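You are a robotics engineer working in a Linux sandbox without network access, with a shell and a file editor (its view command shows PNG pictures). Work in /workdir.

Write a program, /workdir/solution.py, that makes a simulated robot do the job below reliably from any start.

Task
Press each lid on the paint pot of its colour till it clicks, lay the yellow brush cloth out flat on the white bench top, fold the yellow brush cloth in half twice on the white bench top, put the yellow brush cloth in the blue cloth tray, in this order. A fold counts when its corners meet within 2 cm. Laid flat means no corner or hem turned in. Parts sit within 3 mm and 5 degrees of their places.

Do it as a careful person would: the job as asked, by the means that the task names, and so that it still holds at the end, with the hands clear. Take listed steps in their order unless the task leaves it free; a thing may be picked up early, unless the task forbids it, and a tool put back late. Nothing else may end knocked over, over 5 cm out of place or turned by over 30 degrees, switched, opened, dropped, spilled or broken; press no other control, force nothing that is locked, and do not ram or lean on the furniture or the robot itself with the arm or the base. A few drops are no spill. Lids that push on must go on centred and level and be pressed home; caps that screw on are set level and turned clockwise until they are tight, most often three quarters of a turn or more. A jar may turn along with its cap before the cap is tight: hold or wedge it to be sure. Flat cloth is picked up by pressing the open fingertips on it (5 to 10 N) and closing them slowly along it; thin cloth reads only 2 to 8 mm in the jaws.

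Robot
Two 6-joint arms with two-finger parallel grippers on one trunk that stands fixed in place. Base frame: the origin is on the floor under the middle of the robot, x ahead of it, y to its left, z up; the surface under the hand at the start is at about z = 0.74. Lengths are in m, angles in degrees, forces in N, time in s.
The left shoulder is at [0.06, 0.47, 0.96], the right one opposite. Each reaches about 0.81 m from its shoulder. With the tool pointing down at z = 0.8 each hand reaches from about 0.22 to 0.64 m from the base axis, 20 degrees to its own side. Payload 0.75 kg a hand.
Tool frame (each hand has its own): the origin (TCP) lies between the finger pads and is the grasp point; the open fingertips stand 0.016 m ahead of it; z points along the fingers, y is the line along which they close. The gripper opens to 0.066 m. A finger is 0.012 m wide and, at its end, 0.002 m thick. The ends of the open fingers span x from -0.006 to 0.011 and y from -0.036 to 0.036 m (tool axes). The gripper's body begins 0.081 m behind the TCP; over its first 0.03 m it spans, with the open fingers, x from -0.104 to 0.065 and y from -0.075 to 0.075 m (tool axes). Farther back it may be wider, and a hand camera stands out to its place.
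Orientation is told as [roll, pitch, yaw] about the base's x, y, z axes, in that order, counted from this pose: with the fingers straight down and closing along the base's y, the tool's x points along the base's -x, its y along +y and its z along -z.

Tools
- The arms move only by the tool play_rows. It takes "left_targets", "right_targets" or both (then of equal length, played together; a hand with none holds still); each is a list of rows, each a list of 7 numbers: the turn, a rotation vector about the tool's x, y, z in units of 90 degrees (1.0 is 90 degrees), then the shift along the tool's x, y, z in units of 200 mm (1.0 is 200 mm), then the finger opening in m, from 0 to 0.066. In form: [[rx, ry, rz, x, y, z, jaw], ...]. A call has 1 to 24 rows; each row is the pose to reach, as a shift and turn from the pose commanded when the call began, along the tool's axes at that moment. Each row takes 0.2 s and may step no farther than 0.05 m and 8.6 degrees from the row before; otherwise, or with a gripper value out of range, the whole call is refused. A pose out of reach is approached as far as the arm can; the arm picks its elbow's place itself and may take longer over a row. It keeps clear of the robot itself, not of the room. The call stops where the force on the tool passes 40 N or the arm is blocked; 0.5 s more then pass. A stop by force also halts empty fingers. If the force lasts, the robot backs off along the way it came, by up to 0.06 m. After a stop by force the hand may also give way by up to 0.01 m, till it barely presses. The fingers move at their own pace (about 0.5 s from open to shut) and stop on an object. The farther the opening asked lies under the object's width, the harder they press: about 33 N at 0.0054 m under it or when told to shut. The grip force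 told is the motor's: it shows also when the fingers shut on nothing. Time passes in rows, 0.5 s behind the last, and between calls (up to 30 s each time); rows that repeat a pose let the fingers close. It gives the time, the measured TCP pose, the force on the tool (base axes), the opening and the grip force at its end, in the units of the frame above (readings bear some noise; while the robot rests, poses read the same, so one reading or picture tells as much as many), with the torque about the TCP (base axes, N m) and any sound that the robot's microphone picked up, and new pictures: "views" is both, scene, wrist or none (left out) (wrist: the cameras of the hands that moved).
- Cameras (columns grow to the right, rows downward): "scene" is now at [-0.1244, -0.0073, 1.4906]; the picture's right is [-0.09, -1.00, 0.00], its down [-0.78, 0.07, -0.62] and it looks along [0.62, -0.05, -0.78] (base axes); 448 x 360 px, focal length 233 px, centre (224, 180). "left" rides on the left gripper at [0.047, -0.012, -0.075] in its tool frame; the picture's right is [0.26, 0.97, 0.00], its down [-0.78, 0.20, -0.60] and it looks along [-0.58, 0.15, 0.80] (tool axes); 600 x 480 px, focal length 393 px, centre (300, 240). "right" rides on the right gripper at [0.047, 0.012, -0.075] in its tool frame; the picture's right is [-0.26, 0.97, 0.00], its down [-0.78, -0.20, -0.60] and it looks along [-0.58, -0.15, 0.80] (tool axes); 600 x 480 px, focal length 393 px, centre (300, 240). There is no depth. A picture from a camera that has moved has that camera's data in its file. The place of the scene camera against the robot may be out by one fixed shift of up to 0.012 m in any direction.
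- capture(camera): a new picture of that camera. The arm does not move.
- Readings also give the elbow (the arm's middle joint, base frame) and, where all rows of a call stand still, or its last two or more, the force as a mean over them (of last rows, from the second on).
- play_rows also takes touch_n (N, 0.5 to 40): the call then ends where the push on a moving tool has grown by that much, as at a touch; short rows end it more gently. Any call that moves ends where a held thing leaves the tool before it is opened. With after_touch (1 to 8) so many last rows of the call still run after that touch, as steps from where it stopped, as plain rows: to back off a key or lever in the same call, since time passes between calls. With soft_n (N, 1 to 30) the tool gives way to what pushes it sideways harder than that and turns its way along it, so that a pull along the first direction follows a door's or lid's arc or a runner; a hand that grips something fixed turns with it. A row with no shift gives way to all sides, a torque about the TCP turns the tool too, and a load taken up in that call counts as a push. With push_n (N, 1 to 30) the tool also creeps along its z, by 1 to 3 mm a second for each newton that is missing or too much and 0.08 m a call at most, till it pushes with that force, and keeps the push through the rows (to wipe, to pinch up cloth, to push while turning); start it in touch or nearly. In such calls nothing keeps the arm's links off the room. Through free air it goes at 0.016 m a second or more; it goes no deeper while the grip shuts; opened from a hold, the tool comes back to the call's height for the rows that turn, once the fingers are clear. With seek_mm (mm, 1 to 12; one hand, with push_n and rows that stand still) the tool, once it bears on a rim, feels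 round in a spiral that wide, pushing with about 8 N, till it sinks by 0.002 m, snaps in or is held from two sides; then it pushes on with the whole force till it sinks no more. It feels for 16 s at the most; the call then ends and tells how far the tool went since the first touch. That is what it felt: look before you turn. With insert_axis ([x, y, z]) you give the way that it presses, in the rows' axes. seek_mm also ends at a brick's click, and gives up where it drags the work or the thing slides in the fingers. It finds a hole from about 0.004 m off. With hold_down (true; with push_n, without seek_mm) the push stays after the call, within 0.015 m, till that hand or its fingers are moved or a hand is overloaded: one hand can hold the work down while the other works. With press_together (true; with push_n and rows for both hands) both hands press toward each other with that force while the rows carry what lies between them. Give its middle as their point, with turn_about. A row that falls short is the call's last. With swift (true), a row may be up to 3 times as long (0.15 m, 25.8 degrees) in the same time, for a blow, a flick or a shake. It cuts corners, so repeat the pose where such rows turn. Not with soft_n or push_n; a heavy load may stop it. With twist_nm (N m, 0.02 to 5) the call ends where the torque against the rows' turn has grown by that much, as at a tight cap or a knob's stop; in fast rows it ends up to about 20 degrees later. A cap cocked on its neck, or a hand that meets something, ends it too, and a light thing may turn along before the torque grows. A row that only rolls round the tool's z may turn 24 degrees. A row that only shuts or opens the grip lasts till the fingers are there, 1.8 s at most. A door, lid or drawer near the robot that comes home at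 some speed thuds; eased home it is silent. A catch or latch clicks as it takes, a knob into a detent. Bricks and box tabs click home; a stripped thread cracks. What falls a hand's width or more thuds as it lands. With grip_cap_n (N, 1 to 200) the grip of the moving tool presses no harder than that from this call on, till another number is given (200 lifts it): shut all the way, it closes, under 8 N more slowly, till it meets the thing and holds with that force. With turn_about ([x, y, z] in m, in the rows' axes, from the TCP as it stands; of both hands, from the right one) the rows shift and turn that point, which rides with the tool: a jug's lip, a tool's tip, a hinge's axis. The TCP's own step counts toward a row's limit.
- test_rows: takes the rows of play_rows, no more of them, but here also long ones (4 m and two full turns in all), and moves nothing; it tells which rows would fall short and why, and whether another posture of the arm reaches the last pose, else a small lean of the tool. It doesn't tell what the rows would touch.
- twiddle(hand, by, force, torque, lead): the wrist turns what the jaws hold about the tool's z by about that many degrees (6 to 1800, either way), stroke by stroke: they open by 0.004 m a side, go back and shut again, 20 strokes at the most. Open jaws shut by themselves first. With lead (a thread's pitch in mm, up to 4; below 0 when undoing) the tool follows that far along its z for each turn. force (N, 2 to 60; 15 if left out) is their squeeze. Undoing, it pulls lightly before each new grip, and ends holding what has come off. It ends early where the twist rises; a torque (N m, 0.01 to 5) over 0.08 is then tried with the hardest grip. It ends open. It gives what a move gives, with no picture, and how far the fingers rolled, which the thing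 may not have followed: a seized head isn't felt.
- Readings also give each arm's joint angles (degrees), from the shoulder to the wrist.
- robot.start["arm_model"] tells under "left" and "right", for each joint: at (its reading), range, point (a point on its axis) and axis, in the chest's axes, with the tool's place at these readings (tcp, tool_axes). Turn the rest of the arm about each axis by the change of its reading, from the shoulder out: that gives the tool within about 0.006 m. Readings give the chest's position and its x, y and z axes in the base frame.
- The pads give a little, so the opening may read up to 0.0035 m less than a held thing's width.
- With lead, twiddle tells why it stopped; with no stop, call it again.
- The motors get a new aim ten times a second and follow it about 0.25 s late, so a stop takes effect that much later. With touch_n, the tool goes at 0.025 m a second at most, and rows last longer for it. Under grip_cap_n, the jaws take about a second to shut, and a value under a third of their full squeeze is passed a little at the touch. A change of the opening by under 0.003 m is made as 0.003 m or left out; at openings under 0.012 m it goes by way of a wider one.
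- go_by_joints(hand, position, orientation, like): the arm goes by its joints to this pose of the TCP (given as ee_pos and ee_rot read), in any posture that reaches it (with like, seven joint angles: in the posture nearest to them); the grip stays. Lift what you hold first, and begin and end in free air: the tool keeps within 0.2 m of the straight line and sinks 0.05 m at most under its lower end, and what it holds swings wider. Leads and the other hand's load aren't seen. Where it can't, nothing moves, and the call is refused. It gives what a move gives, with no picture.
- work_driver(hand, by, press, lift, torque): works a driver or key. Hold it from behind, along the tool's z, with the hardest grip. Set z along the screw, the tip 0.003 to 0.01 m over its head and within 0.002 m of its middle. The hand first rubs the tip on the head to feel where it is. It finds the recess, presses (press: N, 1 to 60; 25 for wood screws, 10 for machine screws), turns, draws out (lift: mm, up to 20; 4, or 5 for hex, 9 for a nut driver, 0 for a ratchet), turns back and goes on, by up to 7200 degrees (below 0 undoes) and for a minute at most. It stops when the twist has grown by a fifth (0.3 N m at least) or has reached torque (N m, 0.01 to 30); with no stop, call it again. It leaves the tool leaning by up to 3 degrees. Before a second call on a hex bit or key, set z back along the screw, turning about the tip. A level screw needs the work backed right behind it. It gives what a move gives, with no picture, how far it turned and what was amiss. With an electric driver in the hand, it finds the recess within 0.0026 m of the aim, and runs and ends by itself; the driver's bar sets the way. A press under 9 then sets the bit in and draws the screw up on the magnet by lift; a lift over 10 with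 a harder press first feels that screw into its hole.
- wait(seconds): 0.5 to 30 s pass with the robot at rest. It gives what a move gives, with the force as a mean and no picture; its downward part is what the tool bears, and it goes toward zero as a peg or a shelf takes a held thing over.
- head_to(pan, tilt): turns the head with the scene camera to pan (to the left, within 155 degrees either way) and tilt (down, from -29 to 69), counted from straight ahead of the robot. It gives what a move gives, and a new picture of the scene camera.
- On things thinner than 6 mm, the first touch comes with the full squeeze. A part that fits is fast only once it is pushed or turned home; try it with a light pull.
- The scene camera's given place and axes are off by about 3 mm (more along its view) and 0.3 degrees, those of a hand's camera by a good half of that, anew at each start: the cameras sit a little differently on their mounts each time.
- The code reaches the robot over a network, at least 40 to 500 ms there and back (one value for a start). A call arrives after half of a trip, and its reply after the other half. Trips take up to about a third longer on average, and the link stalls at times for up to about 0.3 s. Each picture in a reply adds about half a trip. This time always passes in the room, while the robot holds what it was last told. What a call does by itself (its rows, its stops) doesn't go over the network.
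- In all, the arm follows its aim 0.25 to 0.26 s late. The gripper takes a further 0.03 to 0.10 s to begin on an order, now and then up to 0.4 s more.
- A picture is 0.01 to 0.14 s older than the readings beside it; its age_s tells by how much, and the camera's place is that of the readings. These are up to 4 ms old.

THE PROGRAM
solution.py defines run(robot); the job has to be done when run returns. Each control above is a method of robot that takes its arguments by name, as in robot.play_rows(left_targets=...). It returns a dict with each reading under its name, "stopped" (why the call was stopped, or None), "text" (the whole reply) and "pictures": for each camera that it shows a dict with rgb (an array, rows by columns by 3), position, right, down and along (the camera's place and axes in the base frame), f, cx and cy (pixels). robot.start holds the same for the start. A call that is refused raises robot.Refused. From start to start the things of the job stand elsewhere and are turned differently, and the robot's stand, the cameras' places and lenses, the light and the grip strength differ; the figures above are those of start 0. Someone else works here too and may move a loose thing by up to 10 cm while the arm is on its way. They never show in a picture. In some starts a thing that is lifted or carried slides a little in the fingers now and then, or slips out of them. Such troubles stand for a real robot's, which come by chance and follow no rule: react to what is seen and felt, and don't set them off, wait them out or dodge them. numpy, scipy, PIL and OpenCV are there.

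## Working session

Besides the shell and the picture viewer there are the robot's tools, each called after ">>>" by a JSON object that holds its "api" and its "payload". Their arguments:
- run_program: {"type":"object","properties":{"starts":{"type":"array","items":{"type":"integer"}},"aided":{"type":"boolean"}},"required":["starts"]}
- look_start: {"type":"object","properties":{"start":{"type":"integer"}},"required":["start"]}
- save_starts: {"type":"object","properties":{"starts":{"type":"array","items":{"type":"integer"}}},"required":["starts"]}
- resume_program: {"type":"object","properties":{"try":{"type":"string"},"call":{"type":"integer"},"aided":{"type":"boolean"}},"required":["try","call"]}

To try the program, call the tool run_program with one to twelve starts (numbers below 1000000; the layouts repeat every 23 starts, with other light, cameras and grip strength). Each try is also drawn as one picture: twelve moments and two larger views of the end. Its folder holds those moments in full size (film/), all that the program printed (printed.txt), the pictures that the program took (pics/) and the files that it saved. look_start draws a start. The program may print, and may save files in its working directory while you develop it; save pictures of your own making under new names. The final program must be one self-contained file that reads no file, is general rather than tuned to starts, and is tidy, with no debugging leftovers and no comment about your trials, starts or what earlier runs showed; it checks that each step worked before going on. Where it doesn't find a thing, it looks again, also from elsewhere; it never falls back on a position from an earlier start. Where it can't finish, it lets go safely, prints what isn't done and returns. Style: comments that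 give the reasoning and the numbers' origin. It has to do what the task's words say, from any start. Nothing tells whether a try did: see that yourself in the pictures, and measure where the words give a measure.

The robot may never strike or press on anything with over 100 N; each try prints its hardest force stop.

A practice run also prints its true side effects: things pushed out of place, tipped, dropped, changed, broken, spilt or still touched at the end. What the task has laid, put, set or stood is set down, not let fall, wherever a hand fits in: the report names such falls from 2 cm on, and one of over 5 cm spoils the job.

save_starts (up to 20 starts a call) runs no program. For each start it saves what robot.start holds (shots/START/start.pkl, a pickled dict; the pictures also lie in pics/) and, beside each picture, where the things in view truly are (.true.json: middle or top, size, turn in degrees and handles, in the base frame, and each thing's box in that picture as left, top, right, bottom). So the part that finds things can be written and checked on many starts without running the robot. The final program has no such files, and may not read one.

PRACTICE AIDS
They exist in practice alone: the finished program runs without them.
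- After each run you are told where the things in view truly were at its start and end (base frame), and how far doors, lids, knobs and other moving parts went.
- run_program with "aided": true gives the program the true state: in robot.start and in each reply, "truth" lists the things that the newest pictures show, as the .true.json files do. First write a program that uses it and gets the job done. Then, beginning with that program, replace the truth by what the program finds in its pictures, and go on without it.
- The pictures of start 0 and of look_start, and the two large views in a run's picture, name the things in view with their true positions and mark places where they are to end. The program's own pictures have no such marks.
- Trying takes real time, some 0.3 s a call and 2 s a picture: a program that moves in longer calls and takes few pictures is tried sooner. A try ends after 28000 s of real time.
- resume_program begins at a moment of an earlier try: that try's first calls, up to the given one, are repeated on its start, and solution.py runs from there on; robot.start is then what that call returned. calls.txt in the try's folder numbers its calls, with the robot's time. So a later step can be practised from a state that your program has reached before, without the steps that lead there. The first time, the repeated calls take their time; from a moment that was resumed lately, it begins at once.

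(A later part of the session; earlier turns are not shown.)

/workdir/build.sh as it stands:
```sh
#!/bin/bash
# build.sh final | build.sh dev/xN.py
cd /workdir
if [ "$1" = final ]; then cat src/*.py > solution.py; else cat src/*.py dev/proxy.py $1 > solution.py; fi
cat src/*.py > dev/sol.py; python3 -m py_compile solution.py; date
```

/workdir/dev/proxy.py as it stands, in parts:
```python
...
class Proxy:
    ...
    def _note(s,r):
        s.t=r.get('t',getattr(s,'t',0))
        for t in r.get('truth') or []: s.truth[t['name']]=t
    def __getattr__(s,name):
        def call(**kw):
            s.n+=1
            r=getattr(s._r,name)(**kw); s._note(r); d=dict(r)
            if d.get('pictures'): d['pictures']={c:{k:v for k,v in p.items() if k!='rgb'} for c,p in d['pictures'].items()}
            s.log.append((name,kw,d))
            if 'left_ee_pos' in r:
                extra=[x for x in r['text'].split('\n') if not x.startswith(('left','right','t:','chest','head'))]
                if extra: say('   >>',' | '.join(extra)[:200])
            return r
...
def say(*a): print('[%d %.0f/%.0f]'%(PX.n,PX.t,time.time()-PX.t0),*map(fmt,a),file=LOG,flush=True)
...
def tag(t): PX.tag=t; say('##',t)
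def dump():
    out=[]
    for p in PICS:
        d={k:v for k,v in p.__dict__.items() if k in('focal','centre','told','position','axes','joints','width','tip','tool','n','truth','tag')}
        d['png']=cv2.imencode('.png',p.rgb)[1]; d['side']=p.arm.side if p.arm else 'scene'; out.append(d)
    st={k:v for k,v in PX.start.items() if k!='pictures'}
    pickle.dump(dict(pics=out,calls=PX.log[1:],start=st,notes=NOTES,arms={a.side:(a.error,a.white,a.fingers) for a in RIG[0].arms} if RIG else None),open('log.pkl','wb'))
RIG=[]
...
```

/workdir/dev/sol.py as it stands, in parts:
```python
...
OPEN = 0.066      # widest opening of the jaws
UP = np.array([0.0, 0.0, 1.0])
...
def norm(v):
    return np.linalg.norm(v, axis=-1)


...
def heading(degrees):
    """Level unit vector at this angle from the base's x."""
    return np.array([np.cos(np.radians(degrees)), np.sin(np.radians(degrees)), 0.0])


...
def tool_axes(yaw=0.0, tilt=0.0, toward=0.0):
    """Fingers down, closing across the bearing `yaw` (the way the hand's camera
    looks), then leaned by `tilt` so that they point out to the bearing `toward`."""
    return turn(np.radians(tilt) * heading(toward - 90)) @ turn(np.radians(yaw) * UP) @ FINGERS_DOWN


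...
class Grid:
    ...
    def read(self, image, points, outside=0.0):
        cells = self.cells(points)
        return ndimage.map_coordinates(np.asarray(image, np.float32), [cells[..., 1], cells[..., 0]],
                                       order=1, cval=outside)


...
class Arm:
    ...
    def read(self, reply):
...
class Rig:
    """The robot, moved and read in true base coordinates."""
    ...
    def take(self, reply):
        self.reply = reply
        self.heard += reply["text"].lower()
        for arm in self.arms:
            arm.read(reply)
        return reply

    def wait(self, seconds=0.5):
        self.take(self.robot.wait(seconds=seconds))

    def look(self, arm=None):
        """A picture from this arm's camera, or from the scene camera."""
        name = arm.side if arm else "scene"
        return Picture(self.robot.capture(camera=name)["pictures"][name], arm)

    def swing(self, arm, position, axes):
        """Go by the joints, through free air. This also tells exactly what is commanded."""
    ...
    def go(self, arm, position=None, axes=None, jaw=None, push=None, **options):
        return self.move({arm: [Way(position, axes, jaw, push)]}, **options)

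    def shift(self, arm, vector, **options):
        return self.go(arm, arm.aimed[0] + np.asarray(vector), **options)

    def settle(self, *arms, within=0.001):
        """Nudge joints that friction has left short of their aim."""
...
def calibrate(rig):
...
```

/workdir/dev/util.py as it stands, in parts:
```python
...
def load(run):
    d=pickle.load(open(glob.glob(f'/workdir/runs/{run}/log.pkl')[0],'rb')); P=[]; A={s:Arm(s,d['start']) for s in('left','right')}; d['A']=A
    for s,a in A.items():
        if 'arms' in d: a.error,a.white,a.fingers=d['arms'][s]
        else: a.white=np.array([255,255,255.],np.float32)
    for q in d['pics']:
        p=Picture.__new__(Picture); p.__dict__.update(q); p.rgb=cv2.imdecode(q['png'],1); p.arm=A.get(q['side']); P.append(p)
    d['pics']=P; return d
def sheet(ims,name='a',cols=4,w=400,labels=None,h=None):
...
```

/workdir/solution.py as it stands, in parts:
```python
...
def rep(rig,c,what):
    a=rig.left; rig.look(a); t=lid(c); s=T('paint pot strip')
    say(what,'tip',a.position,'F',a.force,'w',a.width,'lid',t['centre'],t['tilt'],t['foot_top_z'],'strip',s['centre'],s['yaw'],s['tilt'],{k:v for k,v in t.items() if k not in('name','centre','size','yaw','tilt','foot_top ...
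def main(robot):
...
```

```bash
cd /workdir; sed -e 's/ \+/ /g' runs/009_start5/log.txt | cut -c1-200; grep -A1 -E '>>' runs/009_start1/log.txt | sed -e 's/ \+/ /g' | cut -c1-200
```

```text
[54 70/71] calibrated
[55 70/81] ## red
[62 102/87] over tip [0.3497 0.3449 0.7796] F [-0.3 0.1 -0.1] w 0.0659 lid [0.35, 0.344, 0.754] 0 [0.749, 0.76] strip [0.426, 0.234, 0.766] -88 0 {}
[68 112/93] shut tip [0.3501 0.3442 0.7517] F [-0.24 -0.16 -0.05] w 0.0448 lid [0.347, 0.344, 0.755] 0 [0.749, 0.76] strip [0.426, 0.234, 0.766] -88 0 {}
[70 114/96] lifted tip [0.3507 0.3445 0.8303] F [ 0.4 -0.4 -0.9] w 0.0448 lid [0.348, 0.344, 0.833] 0 [0.827, 0.839] strip [0.426, 0.234, 0.766] -88 0 {}
[70 114/96] pot [0.427 0.2043 0.7835] off [-0.0027 -0.0005 0.0027]
[76 124/106] above tip [0.4287 0.2065 0.7906] F [ 0.2 -0.4 -0.2] w 0.0448 lid [0.425, 0.206, 0.794] 0 [0.788, 0.799] strip [0.426, 0.234, 0.766] -88 0 {}
[78 126/109] on tip [0.4287 0.2071 0.7857] F [0.1 0.5 0.1] w 0.0448 lid [0.426, 0.205, 0.789] 0 [0.783, 0.794] strip [0.426, 0.234, 0.766] -88 0 {}
[80 128/112] push 4 tip [0.4294 0.2059 0.7855] F [ 0.89 -0.42 0.34] w 0.0448 lid [0.426, 0.205, 0.788] 0 [0.783, 0.794] strip [0.426, 0.234, 0.766] -88 0 {}
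[82 131/115] push 8 tip [0.4286 0.2063 0.7856] F [-1.25 1.45 4.29] w 0.0448 lid [0.426, 0.205, 0.788] 0 [0.783, 0.794] strip [0.425, 0.234, 0.766] -88 0 {}
[84 133/119] push 12 tip [0.4286 0.2063 0.7855] F [-0.9 0.51 7.69] w 0.0448 lid [0.426, 0.205, 0.788] 0 [0.783, 0.794] strip [0.425, 0.234, 0.766] -88 0 {}
[86 135/122] push 18 tip [0.4262 0.2083 0.7787] F [0.32 0.39 6.54] w 0.0448 lid [0.423, 0.208, 0.782] 1 [0.776, 0.788] strip [0.423, 0.238, 0.766] -89 0 {}
[88 137/125] push 24 tip [0.426 0.2087 0.7783] F [ 1.6 -1.06 10.75] w 0.0448 lid [0.423, 0.208, 0.781] 1 [0.775, 0.787] strip [0.422, 0.238, 0.766] -89 0 {}
[90 139/129] push 30 tip [0.4261 0.209 0.7778] F [ 0.94 -0.6 16.47] w 0.0448 lid [0.423, 0.208, 0.781] 1 [0.775, 0.786] strip [0.422, 0.238, 0.766] -89 0 {}
[94 148/138] left tip [0.4294 0.2057 0.8348] F [ 0.4 0.1 -1.3] w 0.0659 lid [0.425, 0.207, 0.781] 0 [0.775, 0.786] strip [0.423, 0.237, 0.766] -88 0 {}
[94 148/138] ## black
[99 154/143] over tip [0.3352 0.2644 0.7789] F [ 1. 0.1 -0.7] w 0.0659 lid [0.335, 0.264, 0.754] 0 [0.749, 0.76] strip [0.423, 0.237, 0.766] -88 0 {}
[105 164/150] shut tip [0.3353 0.2644 0.7523] F [-0.5 0.4 0.27] w 0.0448 lid [0.333, 0.264, 0.755] 0 [0.749, 0.76] strip [0.423, 0.237, 0.766] -88 0 {}
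[110 172/157] lifted tip [0.333 0.2663 0.8291] F [-1.3 1.4 -0.9] w 0.0448 lid [0.33, 0.266, 0.831] 0 [0.825, 0.837] strip [0.423, 0.237, 0.766] -88 0 {}
[110 172/157] pot [0.4261 0.1478 0.7835] off [-0.003 -0.0003 0.0019]
[116 181/166] above tip [0.429 0.1501 0.7924] F [1.4 0. 0. ] w 0.0448 lid [0.426, 0.149, 0.794] 0 [0.789, 0.8] strip [0.423, 0.237, 0.766] -88 0 {}
[118 183/168] on tip [0.4289 0.1495 0.7863] F [ 0.5 -1.3 0.3] w 0.0448 lid [0.425, 0.149, 0.789] 0 [0.783, 0.794] strip [0.423, 0.237, 0.766] -88 0 {}
[120 186/170] push 4 tip [0.4292 0.1497 0.7862] F [ 1.56 -1.52 0.71] w 0.0448 lid [0.426, 0.149, 0.789] 0 [0.783, 0.794] strip [0.423, 0.237, 0.766] -88 0 {}
[122 188/173] push 8 tip [0.4284 0.1503 0.7861] F [-0.65 0.46 5.21] w 0.0448 lid [0.425, 0.15, 0.788] 0 [0.783, 0.794] strip [0.423, 0.237, 0.766] -88 0 {}
[124 190/176] push 12 tip [0.4285 0.1504 0.7858] F [ 0.16 -0.2 10.14] w 0.0448 lid [0.425, 0.15, 0.788] 0 [0.782, 0.794] strip [0.423, 0.237, 0.766] -88 0 {}
[126 192/179] push 18 tip [0.4293 0.1507 0.7856] F [ 0.45 -0.75 12.84] w 0.0448 lid [0.425, 0.15, 0.788] 1 [0.782, 0.794] strip [0.424, 0.237, 0.766] -88 0 {}
[128 194/182] push 24 tip [0.4286 0.1514 0.7843] F [ 1.82 -1.11 16.82] w 0.0448 lid [0.425, 0.15, 0.787] 5 [0.779, 0.795] strip [0.424, 0.237, 0.766] -88 0 {}
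[130 196/186] push 30 tip [0.4291 0.1522 0.7801] F [ 3.62 -2.39 17.41] w 0.0448 lid [0.426, 0.15, 0.784] 14 [0.772, 0.796] strip [0.423, 0.237, 0.766] -88 0 {}
[134 205/194] left tip [0.429 0.1509 0.8355] F [ 1.2 -0.7 -0.6] w 0.0659 lid [0.424, 0.149, 0.782] 0 [0.776, 0.787] strip [0.421, 0.238, 0.766] -88 0 {}
[134 205/194] ## blue
[139 211/198] over tip [0.3095 0.18 0.7795] F [ 0.4 0.8 -0.1] w 0.0659 lid [0.309, 0.18, 0.754] 0 [0.749, 0.76] strip [0.421, 0.238, 0.766] -88 0 {}
[144 219/205] shut tip [0.3096 0.1803 0.7515] F [ 1.41 -1.42 -0.32] w 0.0448 lid [0.306, 0.18, 0.755] 0 [0.749, 0.76] strip [0.421, 0.238, 0.766] -88 0 {}
[148 225/212] lifted tip [0.3093 0.1807 0.8294] F [ 0.3 0.4 -0.7] w 0.0448 lid [0.306, 0.18, 0.832] 0 [0.827, 0.838] strip [0.421, 0.238, 0.766] -88 0 {}
[148 225/212] pot [0.4179 0.3272 0.7835] off [-0.0033 -0.0007 0.0026]
[151 230/217] above tip [0.4207 0.3326 0.7927] F [ 0.2 0.7 -0.3] w 0.0448 lid [0.418, 0.331, 0.796] 0 [0.79, 0.801] strip [0.421, 0.238, 0.766] -88 0 {}
[153 232/220] on tip [0.4194 0.3323 0.7863] F [-3.2 0.8 0.4] w 0.0448 lid [0.417, 0.331, 0.789] 0 [0.784, 0.795] strip [0.421, 0.238, 0.766] -88 0 {}
[154 236/224] >> the left tool went since the first touch: [0.0024, -0.0014, -0.0065] | heard: snap | stopped in row 10 (left hand): it sank and bears again, or is held from two sides; the commanded p
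[154 236/224] t: 235.6
left_ee_pos: [0.4214, 0.3295, 0.7935]
left_ee_rot: [-0.1, -0.7, -88.7]
left_force: [0.3, 0.5, 3.8]
left_mean force: [-4.15, 1.6, 8.69]
left_torque: [0.1, -0.1, 0.03]
left_width: 0.0448
left_gripper_force: 27.3
left_joint angles: [20.9, 24.4, 0.0, 111.4, 0.9, 44.0, -68.5]
left_elbow: [0.226, 0.406, 1.209]
right_ee_pos: [0.3193, -0.4199, 1.0369]
right_ee_rot: [0.2, -0.2, 0.0]
right_force: [-0.4, -0.1, 0.9]
right_mean force: [-0.09, -0.02, -0.03]
right_torque: [0.02, -0.01, 0.0]
right_width: 0.0659
right_gripper_force: 0.0
right_joint angles: [10.8, -17.9, 0.0, 113.1, 0.2, 84.6, 10.7]
right_elbow: [0.025, -0.477, 1.264]
left joints allow a turn about the tool's z of: [100.0, -240.0]
the left tool went since the first touch: [0.0024, -0.0014, -0.0065]
chest position: [-0.0, 0.0001, 0.96]
chest axes: [[1.0, 0.0, 0.0001], [0.0, 1.0, 0.0], [-0.0001, 0.0, 1.0]]
head pan, tilt: [-7.9, 56.9]
heard: snap
stopped in row 10 (left hand): it sank and bears again, or is held from two sides; the commanded pose is now the measured one
[155 236/225] seek tip [0.4242 0.3304 0.7772] F [-4.15 1.6 8.69] w 0.0448 lid [0.422, 0.329, 0.781] 0 [0.775, 0.786] strip [0.424, 0.239, 0.766] -89 0 {}
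[158 239/228] left tip [0.4233 0.3309 0.824 ] F [-0.5 -0.6 -1.9] w 0.0659 lid [0.422, 0.329, 0.781] 0 [0.775, 0.786] strip [0.424, 0.239, 0.766] -89 0 {}
[158 239/228] ## green
[162 243/232] over tip [0.3105 0.107 0.777 ] F [-0.1 0.3 0. ] w 0.0659 lid [0.31, 0.107, 0.752] 18 [0.738, 0.766] strip [0.424, 0.239, 0.766] -89 0 {}
[166 250/237] shut tip [0.31 0.1069 0.7502] F [-0.49 0.7 -0.07] w 0.0451 lid [0.307, 0.103, 0.752] 16 [0.74, 0.764] strip [0.424, 0.239, 0.766] -89 0 {}
[169 254/241] lifted tip [0.3097 0.1076 0.8304] F [ 0.1 0.2 -0.3] w 0.0451 lid [0.306, 0.103, 0.832] 16 [0.82, 0.844] strip [0.424, 0.239, 0.766] -89 0 {}
[169 254/241] pot [0.4235 0.2687 0.7835] off [-0.0037 -0.0046 0.0016]
[175 264/252] above tip [0.4277 0.274 0.7936] F [ 1.4 -0.3 -0.1] w 0.0451 lid [0.425, 0.269, 0.795] 16 [0.783, 0.807] strip [0.424, 0.239, 0.766] -89 0 {}
[178 268/256] on tip [0.4289 0.2741 0.7902] F [0.8 0.06 4.23] w 0.0451 lid [0.426, 0.269, 0.792] 9 [0.781, 0.802] strip [0.424, 0.238, 0.766] -89 0 {}
[182 275/262] released tip [0.4276 0.2747 0.8175] F [ 0.1 -0.1 -0.7] w 0.0659 lid [0.43, 0.27, 0.785] 21 [0.769, 0.802] strip [0.424, 0.238, 0.766] -89 0 {}
[187 282/268] push 6 tip [0.4239 0.2699 0.7937] F [ 0.07 -0.23 5.53] w 0.0155 lid [0.431, 0.269, 0.788] 0 [0.783, 0.794] strip [0.424, 0.238, 0.766] -89 0 {}
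[189 284/271] push 12 tip [0.4241 0.2699 0.7936] F [ 0.34 0.28 10.48] w 0.0155 lid [0.431, 0.269, 0.788] 0 [0.783, 0.794] strip [0.424, 0.238, 0.766] -89 0 {}
[191 286/274] push 18 tip [0.4241 0.2699 0.7934] F [ 0.35 0.36 18.35] w 0.0155 lid [0.431, 0.269, 0.788] 0 [0.783, 0.794] strip [0.424, 0.238, 0.766] -89 0 {}
[193 288/277] push 24 tip [0.4241 0.2698 0.7932] F [ 1.78 0.3 23.89] w 0.0155 lid [0.431, 0.269, 0.788] 0 [0.782, 0.794] strip [0.424, 0.238, 0.766] -89 0 {}
[195 290/280] push 30 tip [0.4239 0.2698 0.7932] F [ 0.7 -0.25 27.06] w 0.0155 lid [0.43, 0.269, 0.788] 0 [0.782, 0.794] strip [0.424, 0.238, 0.766] -89 0 {}
[198 296/286] left tip [0.4232 0.2699 0.8404] F [-1.1 -0.2 -0.6] w 0.0155 lid [0.432, 0.269, 0.785] 22 [0.768, 0.802] strip [0.424, 0.238, 0.766] -89 0 {}
[200 300/289] end
[149 240/241] >> the left tool went since the first touch: [0.001, 0.0009, -0.004]
[149 240/241] t: 239.7
--
[189 296/290] >> heard: snap
[190 296/291] push 18 tip [0.4053 0.2789 0.7866] F [ 0.92 -1.05 8.41] w 0.0152 lid [0.41, 0.278, 0.781] 0 [0.775, 0.786] strip [0.41, 0.248, 0.766] -89 0 {}
```

```bash
cd /workdir; sed -e 's/ \+/ /g' runs/009_start1/log.txt | grep -E 'push|on tip|left tip|seek|>>|##|released' | cut -c1-160; python3 - <<'EOF'
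import sys; sys.path.insert(0,'dev')
from util import *
d=load('009_start5')
P=[p for p in d['pics'] if p.n in (62,68,76,84,86,94,130,134,155,158,182,198)]
sheet([p.rgb for p in P],'a',4,400,[p.n for p in P])
EOF
```

```text
[55 68/83] ## red
[79 128/117] on tip [0.4081 0.2132 0.791 ] F [-2.5 1.2 3.1] w 0.0451 lid [0.416, 0.214, 0.794] 14 [0.781, 0.806] strip [0.415, 0.245, 0.766] -88 0 {}
[81 130/120] push 4 tip [0.408 0.2138 0.7906] F [-0.93 0.63 4.65] w 0.0451 lid [0.416, 0.215, 0.793] 14 [0.781, 0.806] strip [0.415, 0.245, 0.766] -88 0 {}
[83 132/123] push 8 tip [0.4079 0.2143 0.7902] F [-0.1 -0.19 7. ] w 0.0451 lid [0.416, 0.215, 0.793] 13 [0.781, 0.805] strip [0.415, 0.245, 0.766] -88 0 {}
[85 135/127] push 12 tip [0.4046 0.2166 0.7834] F [ 0.63 -0.56 3.72] w 0.0451 lid [0.413, 0.217, 0.786] 13 [0.774, 0.798] strip [0.413, 0.245, 0.766] -88 0 {}
[87 137/130] push 18 tip [0.4038 0.2171 0.7814] F [ 2.09 -1.27 7.19] w 0.0451 lid [0.412, 0.218, 0.784] 13 [0.772, 0.796] strip [0.411, 0.246, 0.766] -89 0 {}
[89 139/134] push 24 tip [0.4036 0.2172 0.7811] F [ 3.37 -2.36 12.48] w 0.0451 lid [0.412, 0.218, 0.784] 13 [0.772, 0.796] strip [0.411, 0.246, 0.766] -89 0 {}
[91 141/137] push 30 tip [0.4032 0.2173 0.781 ] F [ 3.63 -2.78 16.69] w 0.0451 lid [0.411, 0.218, 0.784] 13 [0.772, 0.796] strip [0.411, 0.246, 0.766] -89 0 {}
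[95 149/145] left tip [0.4065 0.2147 0.8343] F [ 0.4 -0.8 0.5] w 0.066 lid [0.411, 0.216, 0.782] 0 [0.776, 0.787] strip [0.411, 0.246, 0.766] -89 0 {}
[95 149/145] ## black
[113 175/166] on tip [0.4045 0.1601 0.7859] F [ 1.1 -0.9 -0.6] w 0.0446 lid [0.412, 0.158, 0.789] 0 [0.783, 0.794] strip [0.411, 0.246, 0.766] -89 0 {}
[115 177/169] push 4 tip [0.4046 0.16 0.7855] F [ 1.55 -1.16 2.18] w 0.0446 lid [0.412, 0.158, 0.788] 0 [0.783, 0.794] strip [0.411, 0.246, 0.766] -89 0 {}
[117 179/172] push 8 tip [0.4043 0.1601 0.7854] F [ 2.11 -1.72 5.92] w 0.0446 lid [0.412, 0.159, 0.788] 0 [0.783, 0.794] strip [0.41, 0.246, 0.766] -89 0 {}
[119 181/175] push 12 tip [0.404 0.1603 0.7854] F [ 1.11 -0.54 8.41] w 0.0446 lid [0.412, 0.159, 0.788] 0 [0.783, 0.794] strip [0.41, 0.247, 0.766] -89 0 {}
[121 183/178] push 18 tip [0.4036 0.1605 0.7849] F [ 1.99 -1.55 11.19] w 0.0446 lid [0.411, 0.159, 0.788] 1 [0.782, 0.794] strip [0.41, 0.247, 0.766] -89 0 {}
[123 185/181] push 24 tip [0.4034 0.1615 0.7833] F [ 3.14 -1.99 16.71] w 0.0446 lid [0.411, 0.16, 0.787] 5 [0.779, 0.795] strip [0.41, 0.247, 0.766] -89 0 {}
[125 187/185] push 30 tip [0.4028 0.163 0.7805] F [ 5.23 -3.8 16.86] w 0.0446 lid [0.411, 0.161, 0.785] 13 [0.773, 0.796] strip [0.409, 0.247, 0.766] -89 0 {}
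[129 195/192] left tip [0.4053 0.1612 0.8335] F [ 1.4 -0.8 -0.3] w 0.0658 lid [0.41, 0.16, 0.785] 11 [0.775, 0.796] strip [0.409, 0.248, 0.766] -89 0 {}
[129 195/192] ## blue
[148 222/216] on tip [0.3986 0.3437 0.786 ] F [-0.3 0.4 -1.1] w 0.0451 lid [0.407, 0.342, 0.789] 0 [0.783, 0.794] strip [0.409, 0.248, 0.766] -89 0 {}
[149 240/241] >> the left tool went since the first touch: [0.001, 0.0009, -0.004]
[150 240/242] seek tip [0.4009 0.3431 0.7816] F [-1.22 0.3 9.74] w 0.0451 lid [0.41, 0.341, 0.785] 17 [0.77, 0.799] strip [0.411, 0.247, 0.766] -89 0 {}
[153 243/246] left tip [0.393 0.3401 0.8333] F [ 0. 0.9 -2.4] w 0.066 lid [0.41, 0.337, 0.782] 0 [0.776, 0.787] strip [0.41, 0.247, 0.766] -89 0 {}
[153 243/246] ## green
[176 276/275] on tip [0.4013 0.2784 0.7856] F [0.42 0.07 0.4 ] w 0.0458 lid [0.409, 0.275, 0.788] 15 [0.774, 0.801] strip [0.411, 0.247, 0.766] -89 0 {}
[180 283/280] released tip [0.4013 0.2781 0.8165] F [ 1.2 -0.8 -0.7] w 0.0658 lid [0.409, 0.276, 0.785] 13 [0.772, 0.797] strip [0.411, 0.247, 0.766] -89 0 {}
[186 292/286] push 6 tip [0.4077 0.2779 0.7907] F [-0.27 0.19 1.39] w 0.0145 lid [0.41, 0.277, 0.782] 0 [0.776, 0.787] strip [0.411, 0.247, 0.766] -89 0 {}
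[188 294/288] push 12 tip [0.4064 0.2784 0.7876] F [ 1.91 -0.52 5.49] w 0.0147 lid [0.41, 0.277, 0.782] 0 [0.776, 0.787] strip [0.411, 0.247, 0.766] -89 0 {}
[189 296/290] >> heard: snap
[190 296/291] push 18 tip [0.4053 0.2789 0.7866] F [ 0.92 -1.05 8.41] w 0.0152 lid [0.41, 0.278, 0.781] 0 [0.775, 0.786] strip [0.41, 0.248, 0.766] -89 0 {}
[192 298/293] push 24 tip [0.4052 0.2789 0.7863] F [ 3.09 -1.78 13.52] w 0.015 lid [0.409, 0.278, 0.781] 0 [0.775, 0.786] strip [0.41, 0.248, 0.766] -89 0 {}
[194 300/296] push 30 tip [0.405 0.279 0.7861] F [ 2.93 -2.06 18.71] w 0.015 lid [0.409, 0.278, 0.781] 0 [0.775, 0.786] strip [0.41, 0.248, 0.766] -89 0 {}
[197 305/301] left tip [0.408 0.2772 0.8406] F [-1. 0.5 0.1] w 0.0145 lid [0.409, 0.278, 0.781] 0 [0.775, 0.786] strip [0.409, 0.248, 0.766] -89 0 {}
```

View /workdir/dev/a.png

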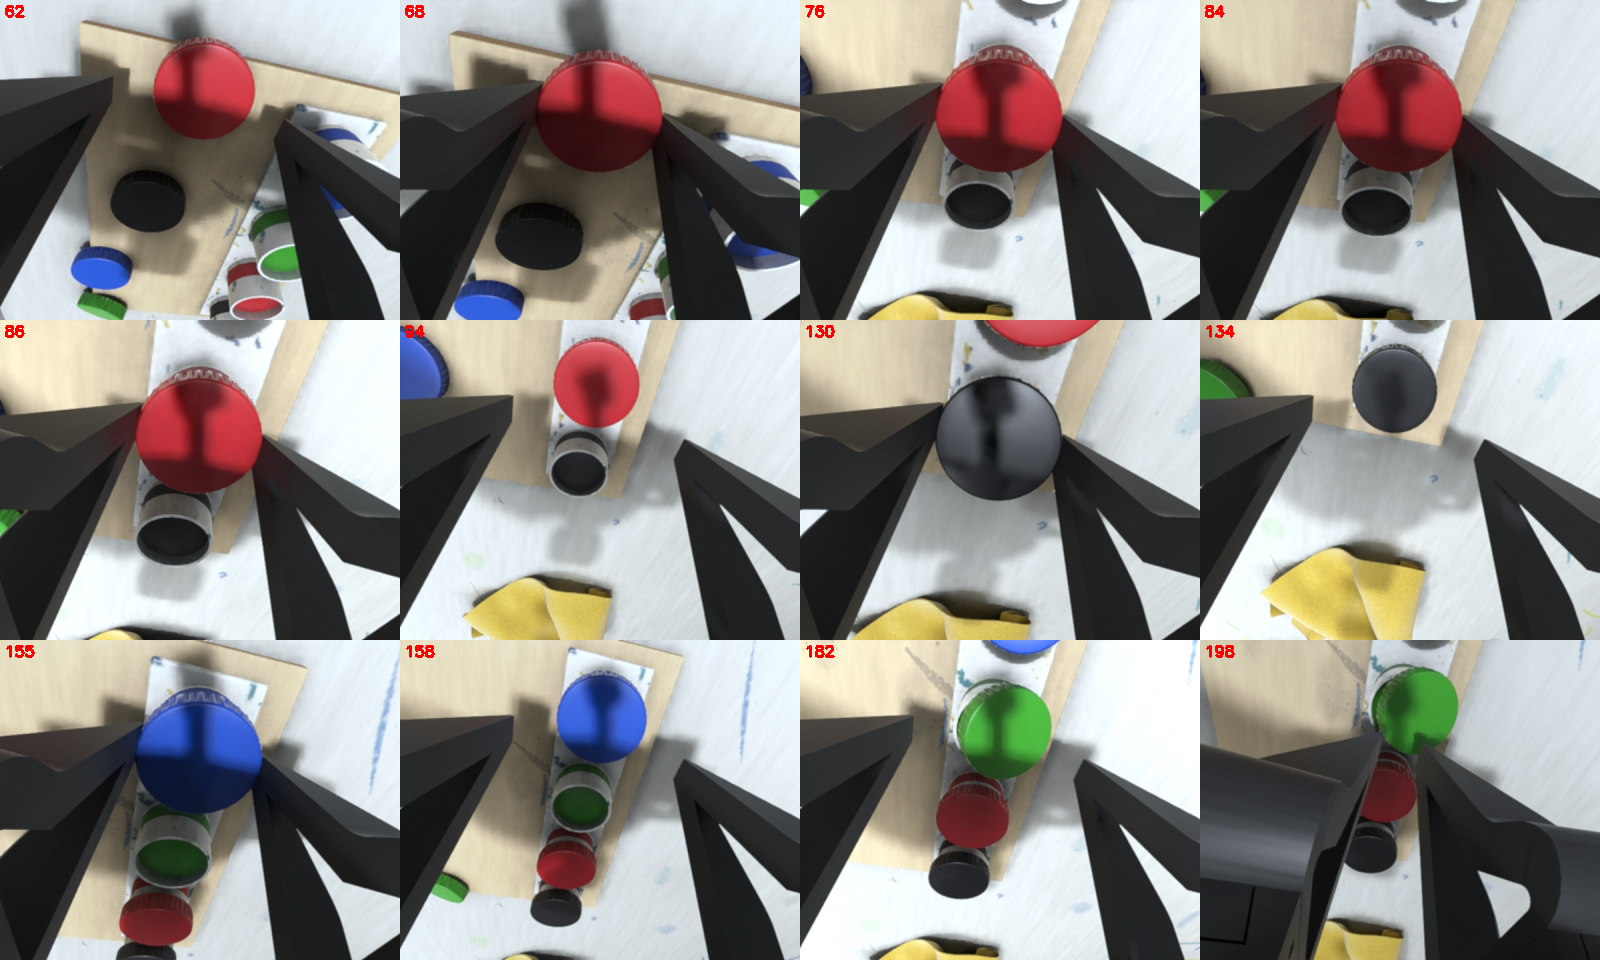

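```bash
cd /workdir; python3 - <<'EOF'
import sys; sys.path.insert(0,'dev')
from util import *
for r in ('009_start5','009_start1'):
    d=load(r)
    for i,(n,kw,rep) in enumerate(d['calls']):
        if 'heard' in rep['text']: print(r,i+1,n,[l for l in rep['text'].split('\n') if 'heard' in l],[k for k in rep if 'hear' in k or 'sound' in k], rep.get('heard'))
print(d['calls'][-2][2].keys()); print([c[2]['text'] for c in d['calls'] if c[0]=='capture'][-1])
EOF
```

```text
009_start5 154 play_rows ['heard: snap'] ['heard'] snap
009_start1 189 play_rows ['heard: snap'] ['heard'] snap
dict_keys(['stopped', 'text', 't', 'left_ee_pos', 'left_ee_rot', 'left_force', 'left_torque', 'left_width', 'left_gripper_force', 'left_joint angles', 'left_elbow', 'right_ee_pos', 'right_ee_rot', 'right_force', 'right_torque', 'right_width', 'right_gripper_force', 'right_joint angles', 'right_elbow', "left joints allow a turn about the tool's z of", 'chest position', 'chest axes', 'head pan, tilt', 'truth', 'pictures'])
taken
```

```bash
cd /workdir; python3 - <<'EOF'
s=open('dev/proxy.py').read()
s=s.replace("""            s.n+=1
            r=getattr""","""            s.n+=1
            if RIG: s.states[s.n-1]={a.side:(a.aim,a.command,a.jaw,a.push) for a in RIG[0].arms}
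            r=getattr""")
s=s.replace("s.n=0\n","s.n=0; s.states={}\n")
s=s.replace("('left','right','t:','chest','head')","('left','right','t:','chest','head pan')")
s=s.replace("calls=PX.log[1:],","calls=PX.log[1:],states=PX.states,n0=PX.__dict__.get('n0',0),")
s=s.replace("def dump():\n","def dump():\n    if RIG: PX.states[PX.n]={a.side:(a.aim,a.command,a.jaw,a.push) for a in RIG[0].arms}\n")
s+='''
def resumed(robot):
    """Rig for a resumed try; STATES comes from dev/mkstate.py. None when the try begins afresh."""
    if robot.start.get('t',1)==0: return None
    import base64,zlib
    r=robot._r.wait(seconds=.5); S=pickle.loads(zlib.decompress(base64.b85decode(STATES)))
    s=min(S,key=lambda s:abs(s['t']-r['t'])+1000*norm(np.array(s['pos'])-np.r_[r['left_ee_pos'],r['right_ee_pos']]))
    robot.start=s['start']; robot.n=s['n']+1; robot.n0=s['n']+1; rig=Rig(robot); rig.take(r); robot._note(r)
    for a in rig.arms:
        a.error,a.white,a.fingers=s['arms'][a.side]
        if s['state']: a.aim,a.command,a.jaw,a.push=s['state'][a.side]
        else: a.aim=a.q.copy(); rig.swing(a,a.position,a.axes)
    say('resumed',s['run'],s['n']); return rig
'''
open('dev/proxy.py','w').write(s)
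open('dev/mkstate.py','w').write('''# mkstate.py run:call ... -> dev/state.py
import sys,pickle,zlib,base64
S=[]
for a in sys.argv[1:]:
    run,n=a.split(':'); n=int(n); d=pickle.load(open(f'/workdir/runs/{run}/log.pkl','rb')); n0=d.get('n0',0)
    r=[c[2] for c in d['calls'][:n-n0] if 'left_ee_pos' in c[2]][-1]
    st={k:v for k,v in d['start'].items() if k not in('text','truth')}
    S.append(dict(run=run,n=n,t=r['t'],pos=list(r['left_ee_pos'])+list(r['right_ee_pos']),start=st,arms=d['arms'],state=d.get('states',{}).get(n)))
open('/workdir/dev/state.py','w').write('STATES=%r\\n'%base64.b85encode(zlib.compress(pickle.dumps(S))))
''')
open('build.sh','w').write('''#!/bin/bash
# build.sh final | build.sh dev/xN.py [more files]
cd /workdir
if [ "$1" = final ]; then cat src/*.py > solution.py; else cat src/*.py dev/proxy.py dev/state.py "$@" > solution.py; fi
cat src/*.py > dev/sol.py; python3 -m py_compile solution.py; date
''')
EOF
python3 dev/mkstate.py 009_start5:200; wc -c dev/state.py
cat > dev/x7.py <<'EOF'
def T(n): return PX.truth[n]
def rep(rig,c,what):
    a=rig.left; rig.look(a); t=T(c+' pot lid'); s=T('paint pot strip')
    say(what,'tip',a.position,'F',a.force,'w',a.width,'lid',t['centre'],t['tilt'],t['foot_top_z'],'strip',s['centre'],s['tilt'])
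def main(robot):
    rig=resumed(robot); a=rig.left; R=tool_axes(-90); rig.look()
    for c in ['red','black']:
        tag(c); rig.look(); p=np.array(T(c+' pot lid')['centre'])+[0.003,0.001,0]
        rig.swing(a,p+0.06*UP,R); rig.go(a,p+0.02*UP,jaw=OPEN); rig.settle(a)
        rig.go(a,p-0.002*UP,speed=.05); rig.go(a,jaw=0.036,speed=.06); rep(rig,c,'shut')
        rig.shift(a,0.009*UP,speed=.03); rig.settle(a); rep(rig,c,'pull'); rig.shift(a,-0.009*UP,speed=.03); rep(rig,c,'down')
        rig.go(a,jaw=OPEN,speed=.06); rig.shift(a,0.03*UP); rep(rig,c,'released')
        p=np.array(T(c+' pot lid')['centre'])+[0.003,0.001,0]
        rig.go(a,p+0.02*UP,jaw=0.015); rig.settle(a); rig.go(a,p+0.005*UP,speed=.03)
        rig.go(a,push=-28*UP,speed=.02); rep(rig,c,'push')
        rig.go(a,push=0*UP); rig.shift(a,0.03*UP); rep(rig,c,'left')
        rig.go(a,p+0.02*UP,jaw=OPEN); rig.settle(a)
        rig.go(a,p-0.002*UP,speed=.05); rig.go(a,jaw=0.036,speed=.06); rep(rig,c,'shut')
        rig.shift(a,0.009*UP,speed=.03); rig.settle(a); rep(rig,c,'pull'); rig.shift(a,-0.009*UP,speed=.03); rep(rig,c,'down')
        rig.go(a,jaw=OPEN,speed=.06); rig.shift(a,0.05*UP); rep(rig,c,'released')
EOF
./build.sh dev/x7.py
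```

```text
10838 dev/state.py
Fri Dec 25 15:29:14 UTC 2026
```

>>> {"api": "resume_program", "payload": {"try": "009_start5", "call": 200, "aided": true}}

```text
start 5: the program ran to its end; ended at 425 s after 81 calls; force stops 0; side effects: none; picture: runs/010_start5/film.png
truly, at the start (base frame, m): paint pot strip middle [0.426, 0.234, 0.766], turned -88.0 degrees; blue pot lid middle [0.309, 0.18, 0.754], turned 90.0 degrees; green pot lid middle [0.31, 0.107, 0.752], turned 35.0 degrees; red pot lid middle [0.35, 0.344, 0.754], turned 146.0 degrees; black pot lid middle [0.335, 0.264, 0.754], turned 92.0 degrees; yellow brush cloth middle [0.437, -0.137, 0.761], its own corners [[0.36, -0.217, 0.749], [0.459, -0.159, 0.741], [0.505, -0.061, 0.741], [0.34, -0.154, 0.746]], 23% lying open; white bench top top [0.6, -0.23, 0.74], turned -90.0 degrees; cloth tray top [0.449, -0.436, 0.744], turned -90.0 degrees; paint pot board middle [0.381, 0.232, 0.744], turned -88.0 degrees
truly, at the end (base frame, m): paint pot strip middle [0.42, 0.243, 0.766], turned -89.0 degrees; blue pot lid middle [0.418, 0.333, 0.781], turned 90.0 degrees; green pot lid middle [0.43, 0.276, 0.784], turned 53.0 degrees; red pot lid middle [0.421, 0.213, 0.781], turned 146.0 degrees; black pot lid middle [0.422, 0.153, 0.781], turned 89.0 degrees; yellow brush cloth middle [0.437, -0.137, 0.761], its own corners [[0.36, -0.217, 0.749], [0.459, -0.159, 0.741], [0.505, -0.061, 0.741], [0.34, -0.154, 0.746]], 23% lying open; white bench top top [0.6, -0.23, 0.74], turned -90.0 degrees; cloth tray top [0.449, -0.436, 0.744], turned -90.0 degrees; paint pot board middle [0.381, 0.232, 0.744], turned -88.0 degrees; blue cloth tray middle [0.449, -0.436, 0.752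], turned -90.0 degrees
```

```bash
cd /workdir; sed -e 's/ \+/ /g' runs/010_start5/log.txt | cut -c1-170
```

```text
[203 304/2] resumed 009_start5 200
[204 304/3] ## red
[212 316/13] shut tip [0.4275 0.2096 0.7788] F [ 0.08 0.02 -0.17] w 0.0448 lid [0.425, 0.208, 0.781] 0 [0.775, 0.786] strip [0.424, 0.238, 0.766] 0
[217 323/22] pull tip [0.4274 0.2097 0.7859] F [ 2.9 -1.4 -3.1] w 0.0448 lid [0.424, 0.209, 0.788] 0 [0.782, 0.793] strip [0.424, 0.238, 0.773] 0
[219 325/25] down tip [0.4266 0.2103 0.779 ] F [-1. 0.7 0. ] w 0.0448 lid [0.424, 0.209, 0.781] 0 [0.775, 0.786] strip [0.423, 0.239, 0.766] 0
[222 331/29] released tip [0.4268 0.2098 0.8084] F [-2.1 1.3 0.2] w 0.0659 lid [0.423, 0.209, 0.781] 0 [0.775, 0.786] strip [0.423, 0.239, 0.766] 0
[226 338/36] push tip [0.4264 0.2108 0.7856] F [ 0.53 -0.75 23.34] w 0.0144 lid [0.423, 0.209, 0.781] 0 [0.775, 0.786] strip [0.423, 0.239, 0.766] 0
[229 344/42] left tip [0.4256 0.2104 0.8138] F [1.1 0.1 0. ] w 0.0144 lid [0.423, 0.209, 0.781] 0 [0.775, 0.786] strip [0.422, 0.239, 0.766] 0
[233 350/48] shut tip [0.4259 0.2104 0.7775] F [ 0.05 -0.15 -0.14] w 0.0448 lid [0.423, 0.21, 0.781] 0 [0.775, 0.786] strip [0.423, 0.24, 0.766] 0
[237 356/57] pull tip [0.4261 0.2097 0.7876] F [ 1.1 -2. -2.8] w 0.0448 lid [0.423, 0.209, 0.791] 0 [0.785, 0.797] strip [0.423, 0.239, 0.776] 0
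[239 358/60] down tip [0.4246 0.2115 0.7781] F [ 0.5 0.2 -2.5] w 0.0448 lid [0.422, 0.211, 0.781] 0 [0.776, 0.787] strip [0.421, 0.241, 0.767] 0
[242 363/65] released tip [0.4255 0.2107 0.8275] F [ 2.7 -1.6 -1.2] w 0.0659 lid [0.422, 0.211, 0.781] 0 [0.775, 0.786] strip [0.421, 0.241, 0.766] 0
[242 363/65] ## black
[248 371/72] shut tip [0.425 0.1514 0.7812] F [-0.94 0.66 0.2 ] w 0.0448 lid [0.422, 0.151, 0.782] 0 [0.777, 0.788] strip [0.421, 0.241, 0.766] 0
[253 379/80] pull tip [0.4244 0.1524 0.7883] F [-0.4 -0.4 -0.5] w 0.0448 lid [0.421, 0.151, 0.79] 0 [0.784, 0.795] strip [0.42, 0.242, 0.766] 0
[255 381/83] down tip [0.4263 0.1507 0.787 ] F [-0.7 0.7 9. ] w 0.0448 lid [0.423, 0.15, 0.788] 1 [0.782, 0.794] strip [0.42, 0.241, 0.766] 0
[258 387/90] released tip [0.4255 0.1512 0.8085] F [ 3. -1.1 -1.1] w 0.0655 lid [0.423, 0.15, 0.785] 13 [0.772, 0.797] strip [0.421, 0.241, 0.766] 0
[262 396/98] >> heard: snap
[263 396/99] push tip [0.4248 0.1531 0.7858] F [ 2.17 -2.18 21.67] w 0.0148 lid [0.422, 0.151, 0.781] 0 [0.775, 0.786] strip [0.421, 0.241, 0.766] 0
[266 402/105] left tip [0.4257 0.1517 0.8184] F [ 0.4 -1.4 -0.3] w 0.0148 lid [0.421, 0.152, 0.781] 0 [0.775, 0.786] strip [0.42, 0.242, 0.766] 0
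[271 409/112] shut tip [0.4258 0.1507 0.7822] F [ 1.48 -0.93 -0.04] w 0.0448 lid [0.423, 0.152, 0.781] 0 [0.775, 0.786] strip [0.421, 0.242, 0.766] 0
[276 417/123] pull tip [0.4258 0.1512 0.791 ] F [-0.8 -0.2 -1.1] w 0.0448 lid [0.422, 0.153, 0.789] 2 [0.783, 0.796] strip [0.421, 0.242, 0.771] 2
[278 419/126] down tip [0.4248 0.1518 0.7824] F [-0.3 1.3 -1. ] w 0.0448 lid [0.422, 0.153, 0.781] 0 [0.775, 0.786] strip [0.42, 0.243, 0.766] 0
[281 424/130] released tip [0.4259 0.1505 0.8319] F [ 2. -0.8 -0.5] w 0.0659 lid [0.422, 0.153, 0.781] 0 [0.775, 0.786] strip [0.42, 0.243, 0.766] 0
[281 424/130] end
```

```bash
cd /workdir
cat > dev/x8.py <<'EOF'
def T(n): return PX.truth[n]
def peek(rig,a,p,yaw,h,back):
    p=np.array(p); R=tool_axes(yaw)
    try: rig.swing(a,p+h*UP-back*heading(yaw),R); rig.wait(); rig.look(a)
    except (GiveUp,rig.robot.Refused) as e: say('skip',str(e)[:80])
def main(robot):
    rig=Rig(robot); P=calibrate(rig); a=rig.left; say('calibrated',len(P),np.degrees(a.error[:6])); tag('scene'); rig.look()
    s=T('paint pot strip'); c=np.array(s['centre'])
    for col in ['red','green','blue','black']:
        tag(col); p=T(col+' pot lid')['centre']; peek(rig,a,p,-90,0.11,0.02); peek(rig,a,p,-90,0.05,0.0)
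    tag('strip')
    for yaw in (-90,0,90): peek(rig,a,c,yaw,0.17,0.06)
    tag('pots')
    for k in range(4): peek(rig,a,c+heading(s['yaw'])*0.0595*(k-1.5),-90,0.07,0.04)
EOF
./build.sh dev/x8.py
```

```text
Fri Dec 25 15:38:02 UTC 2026
```

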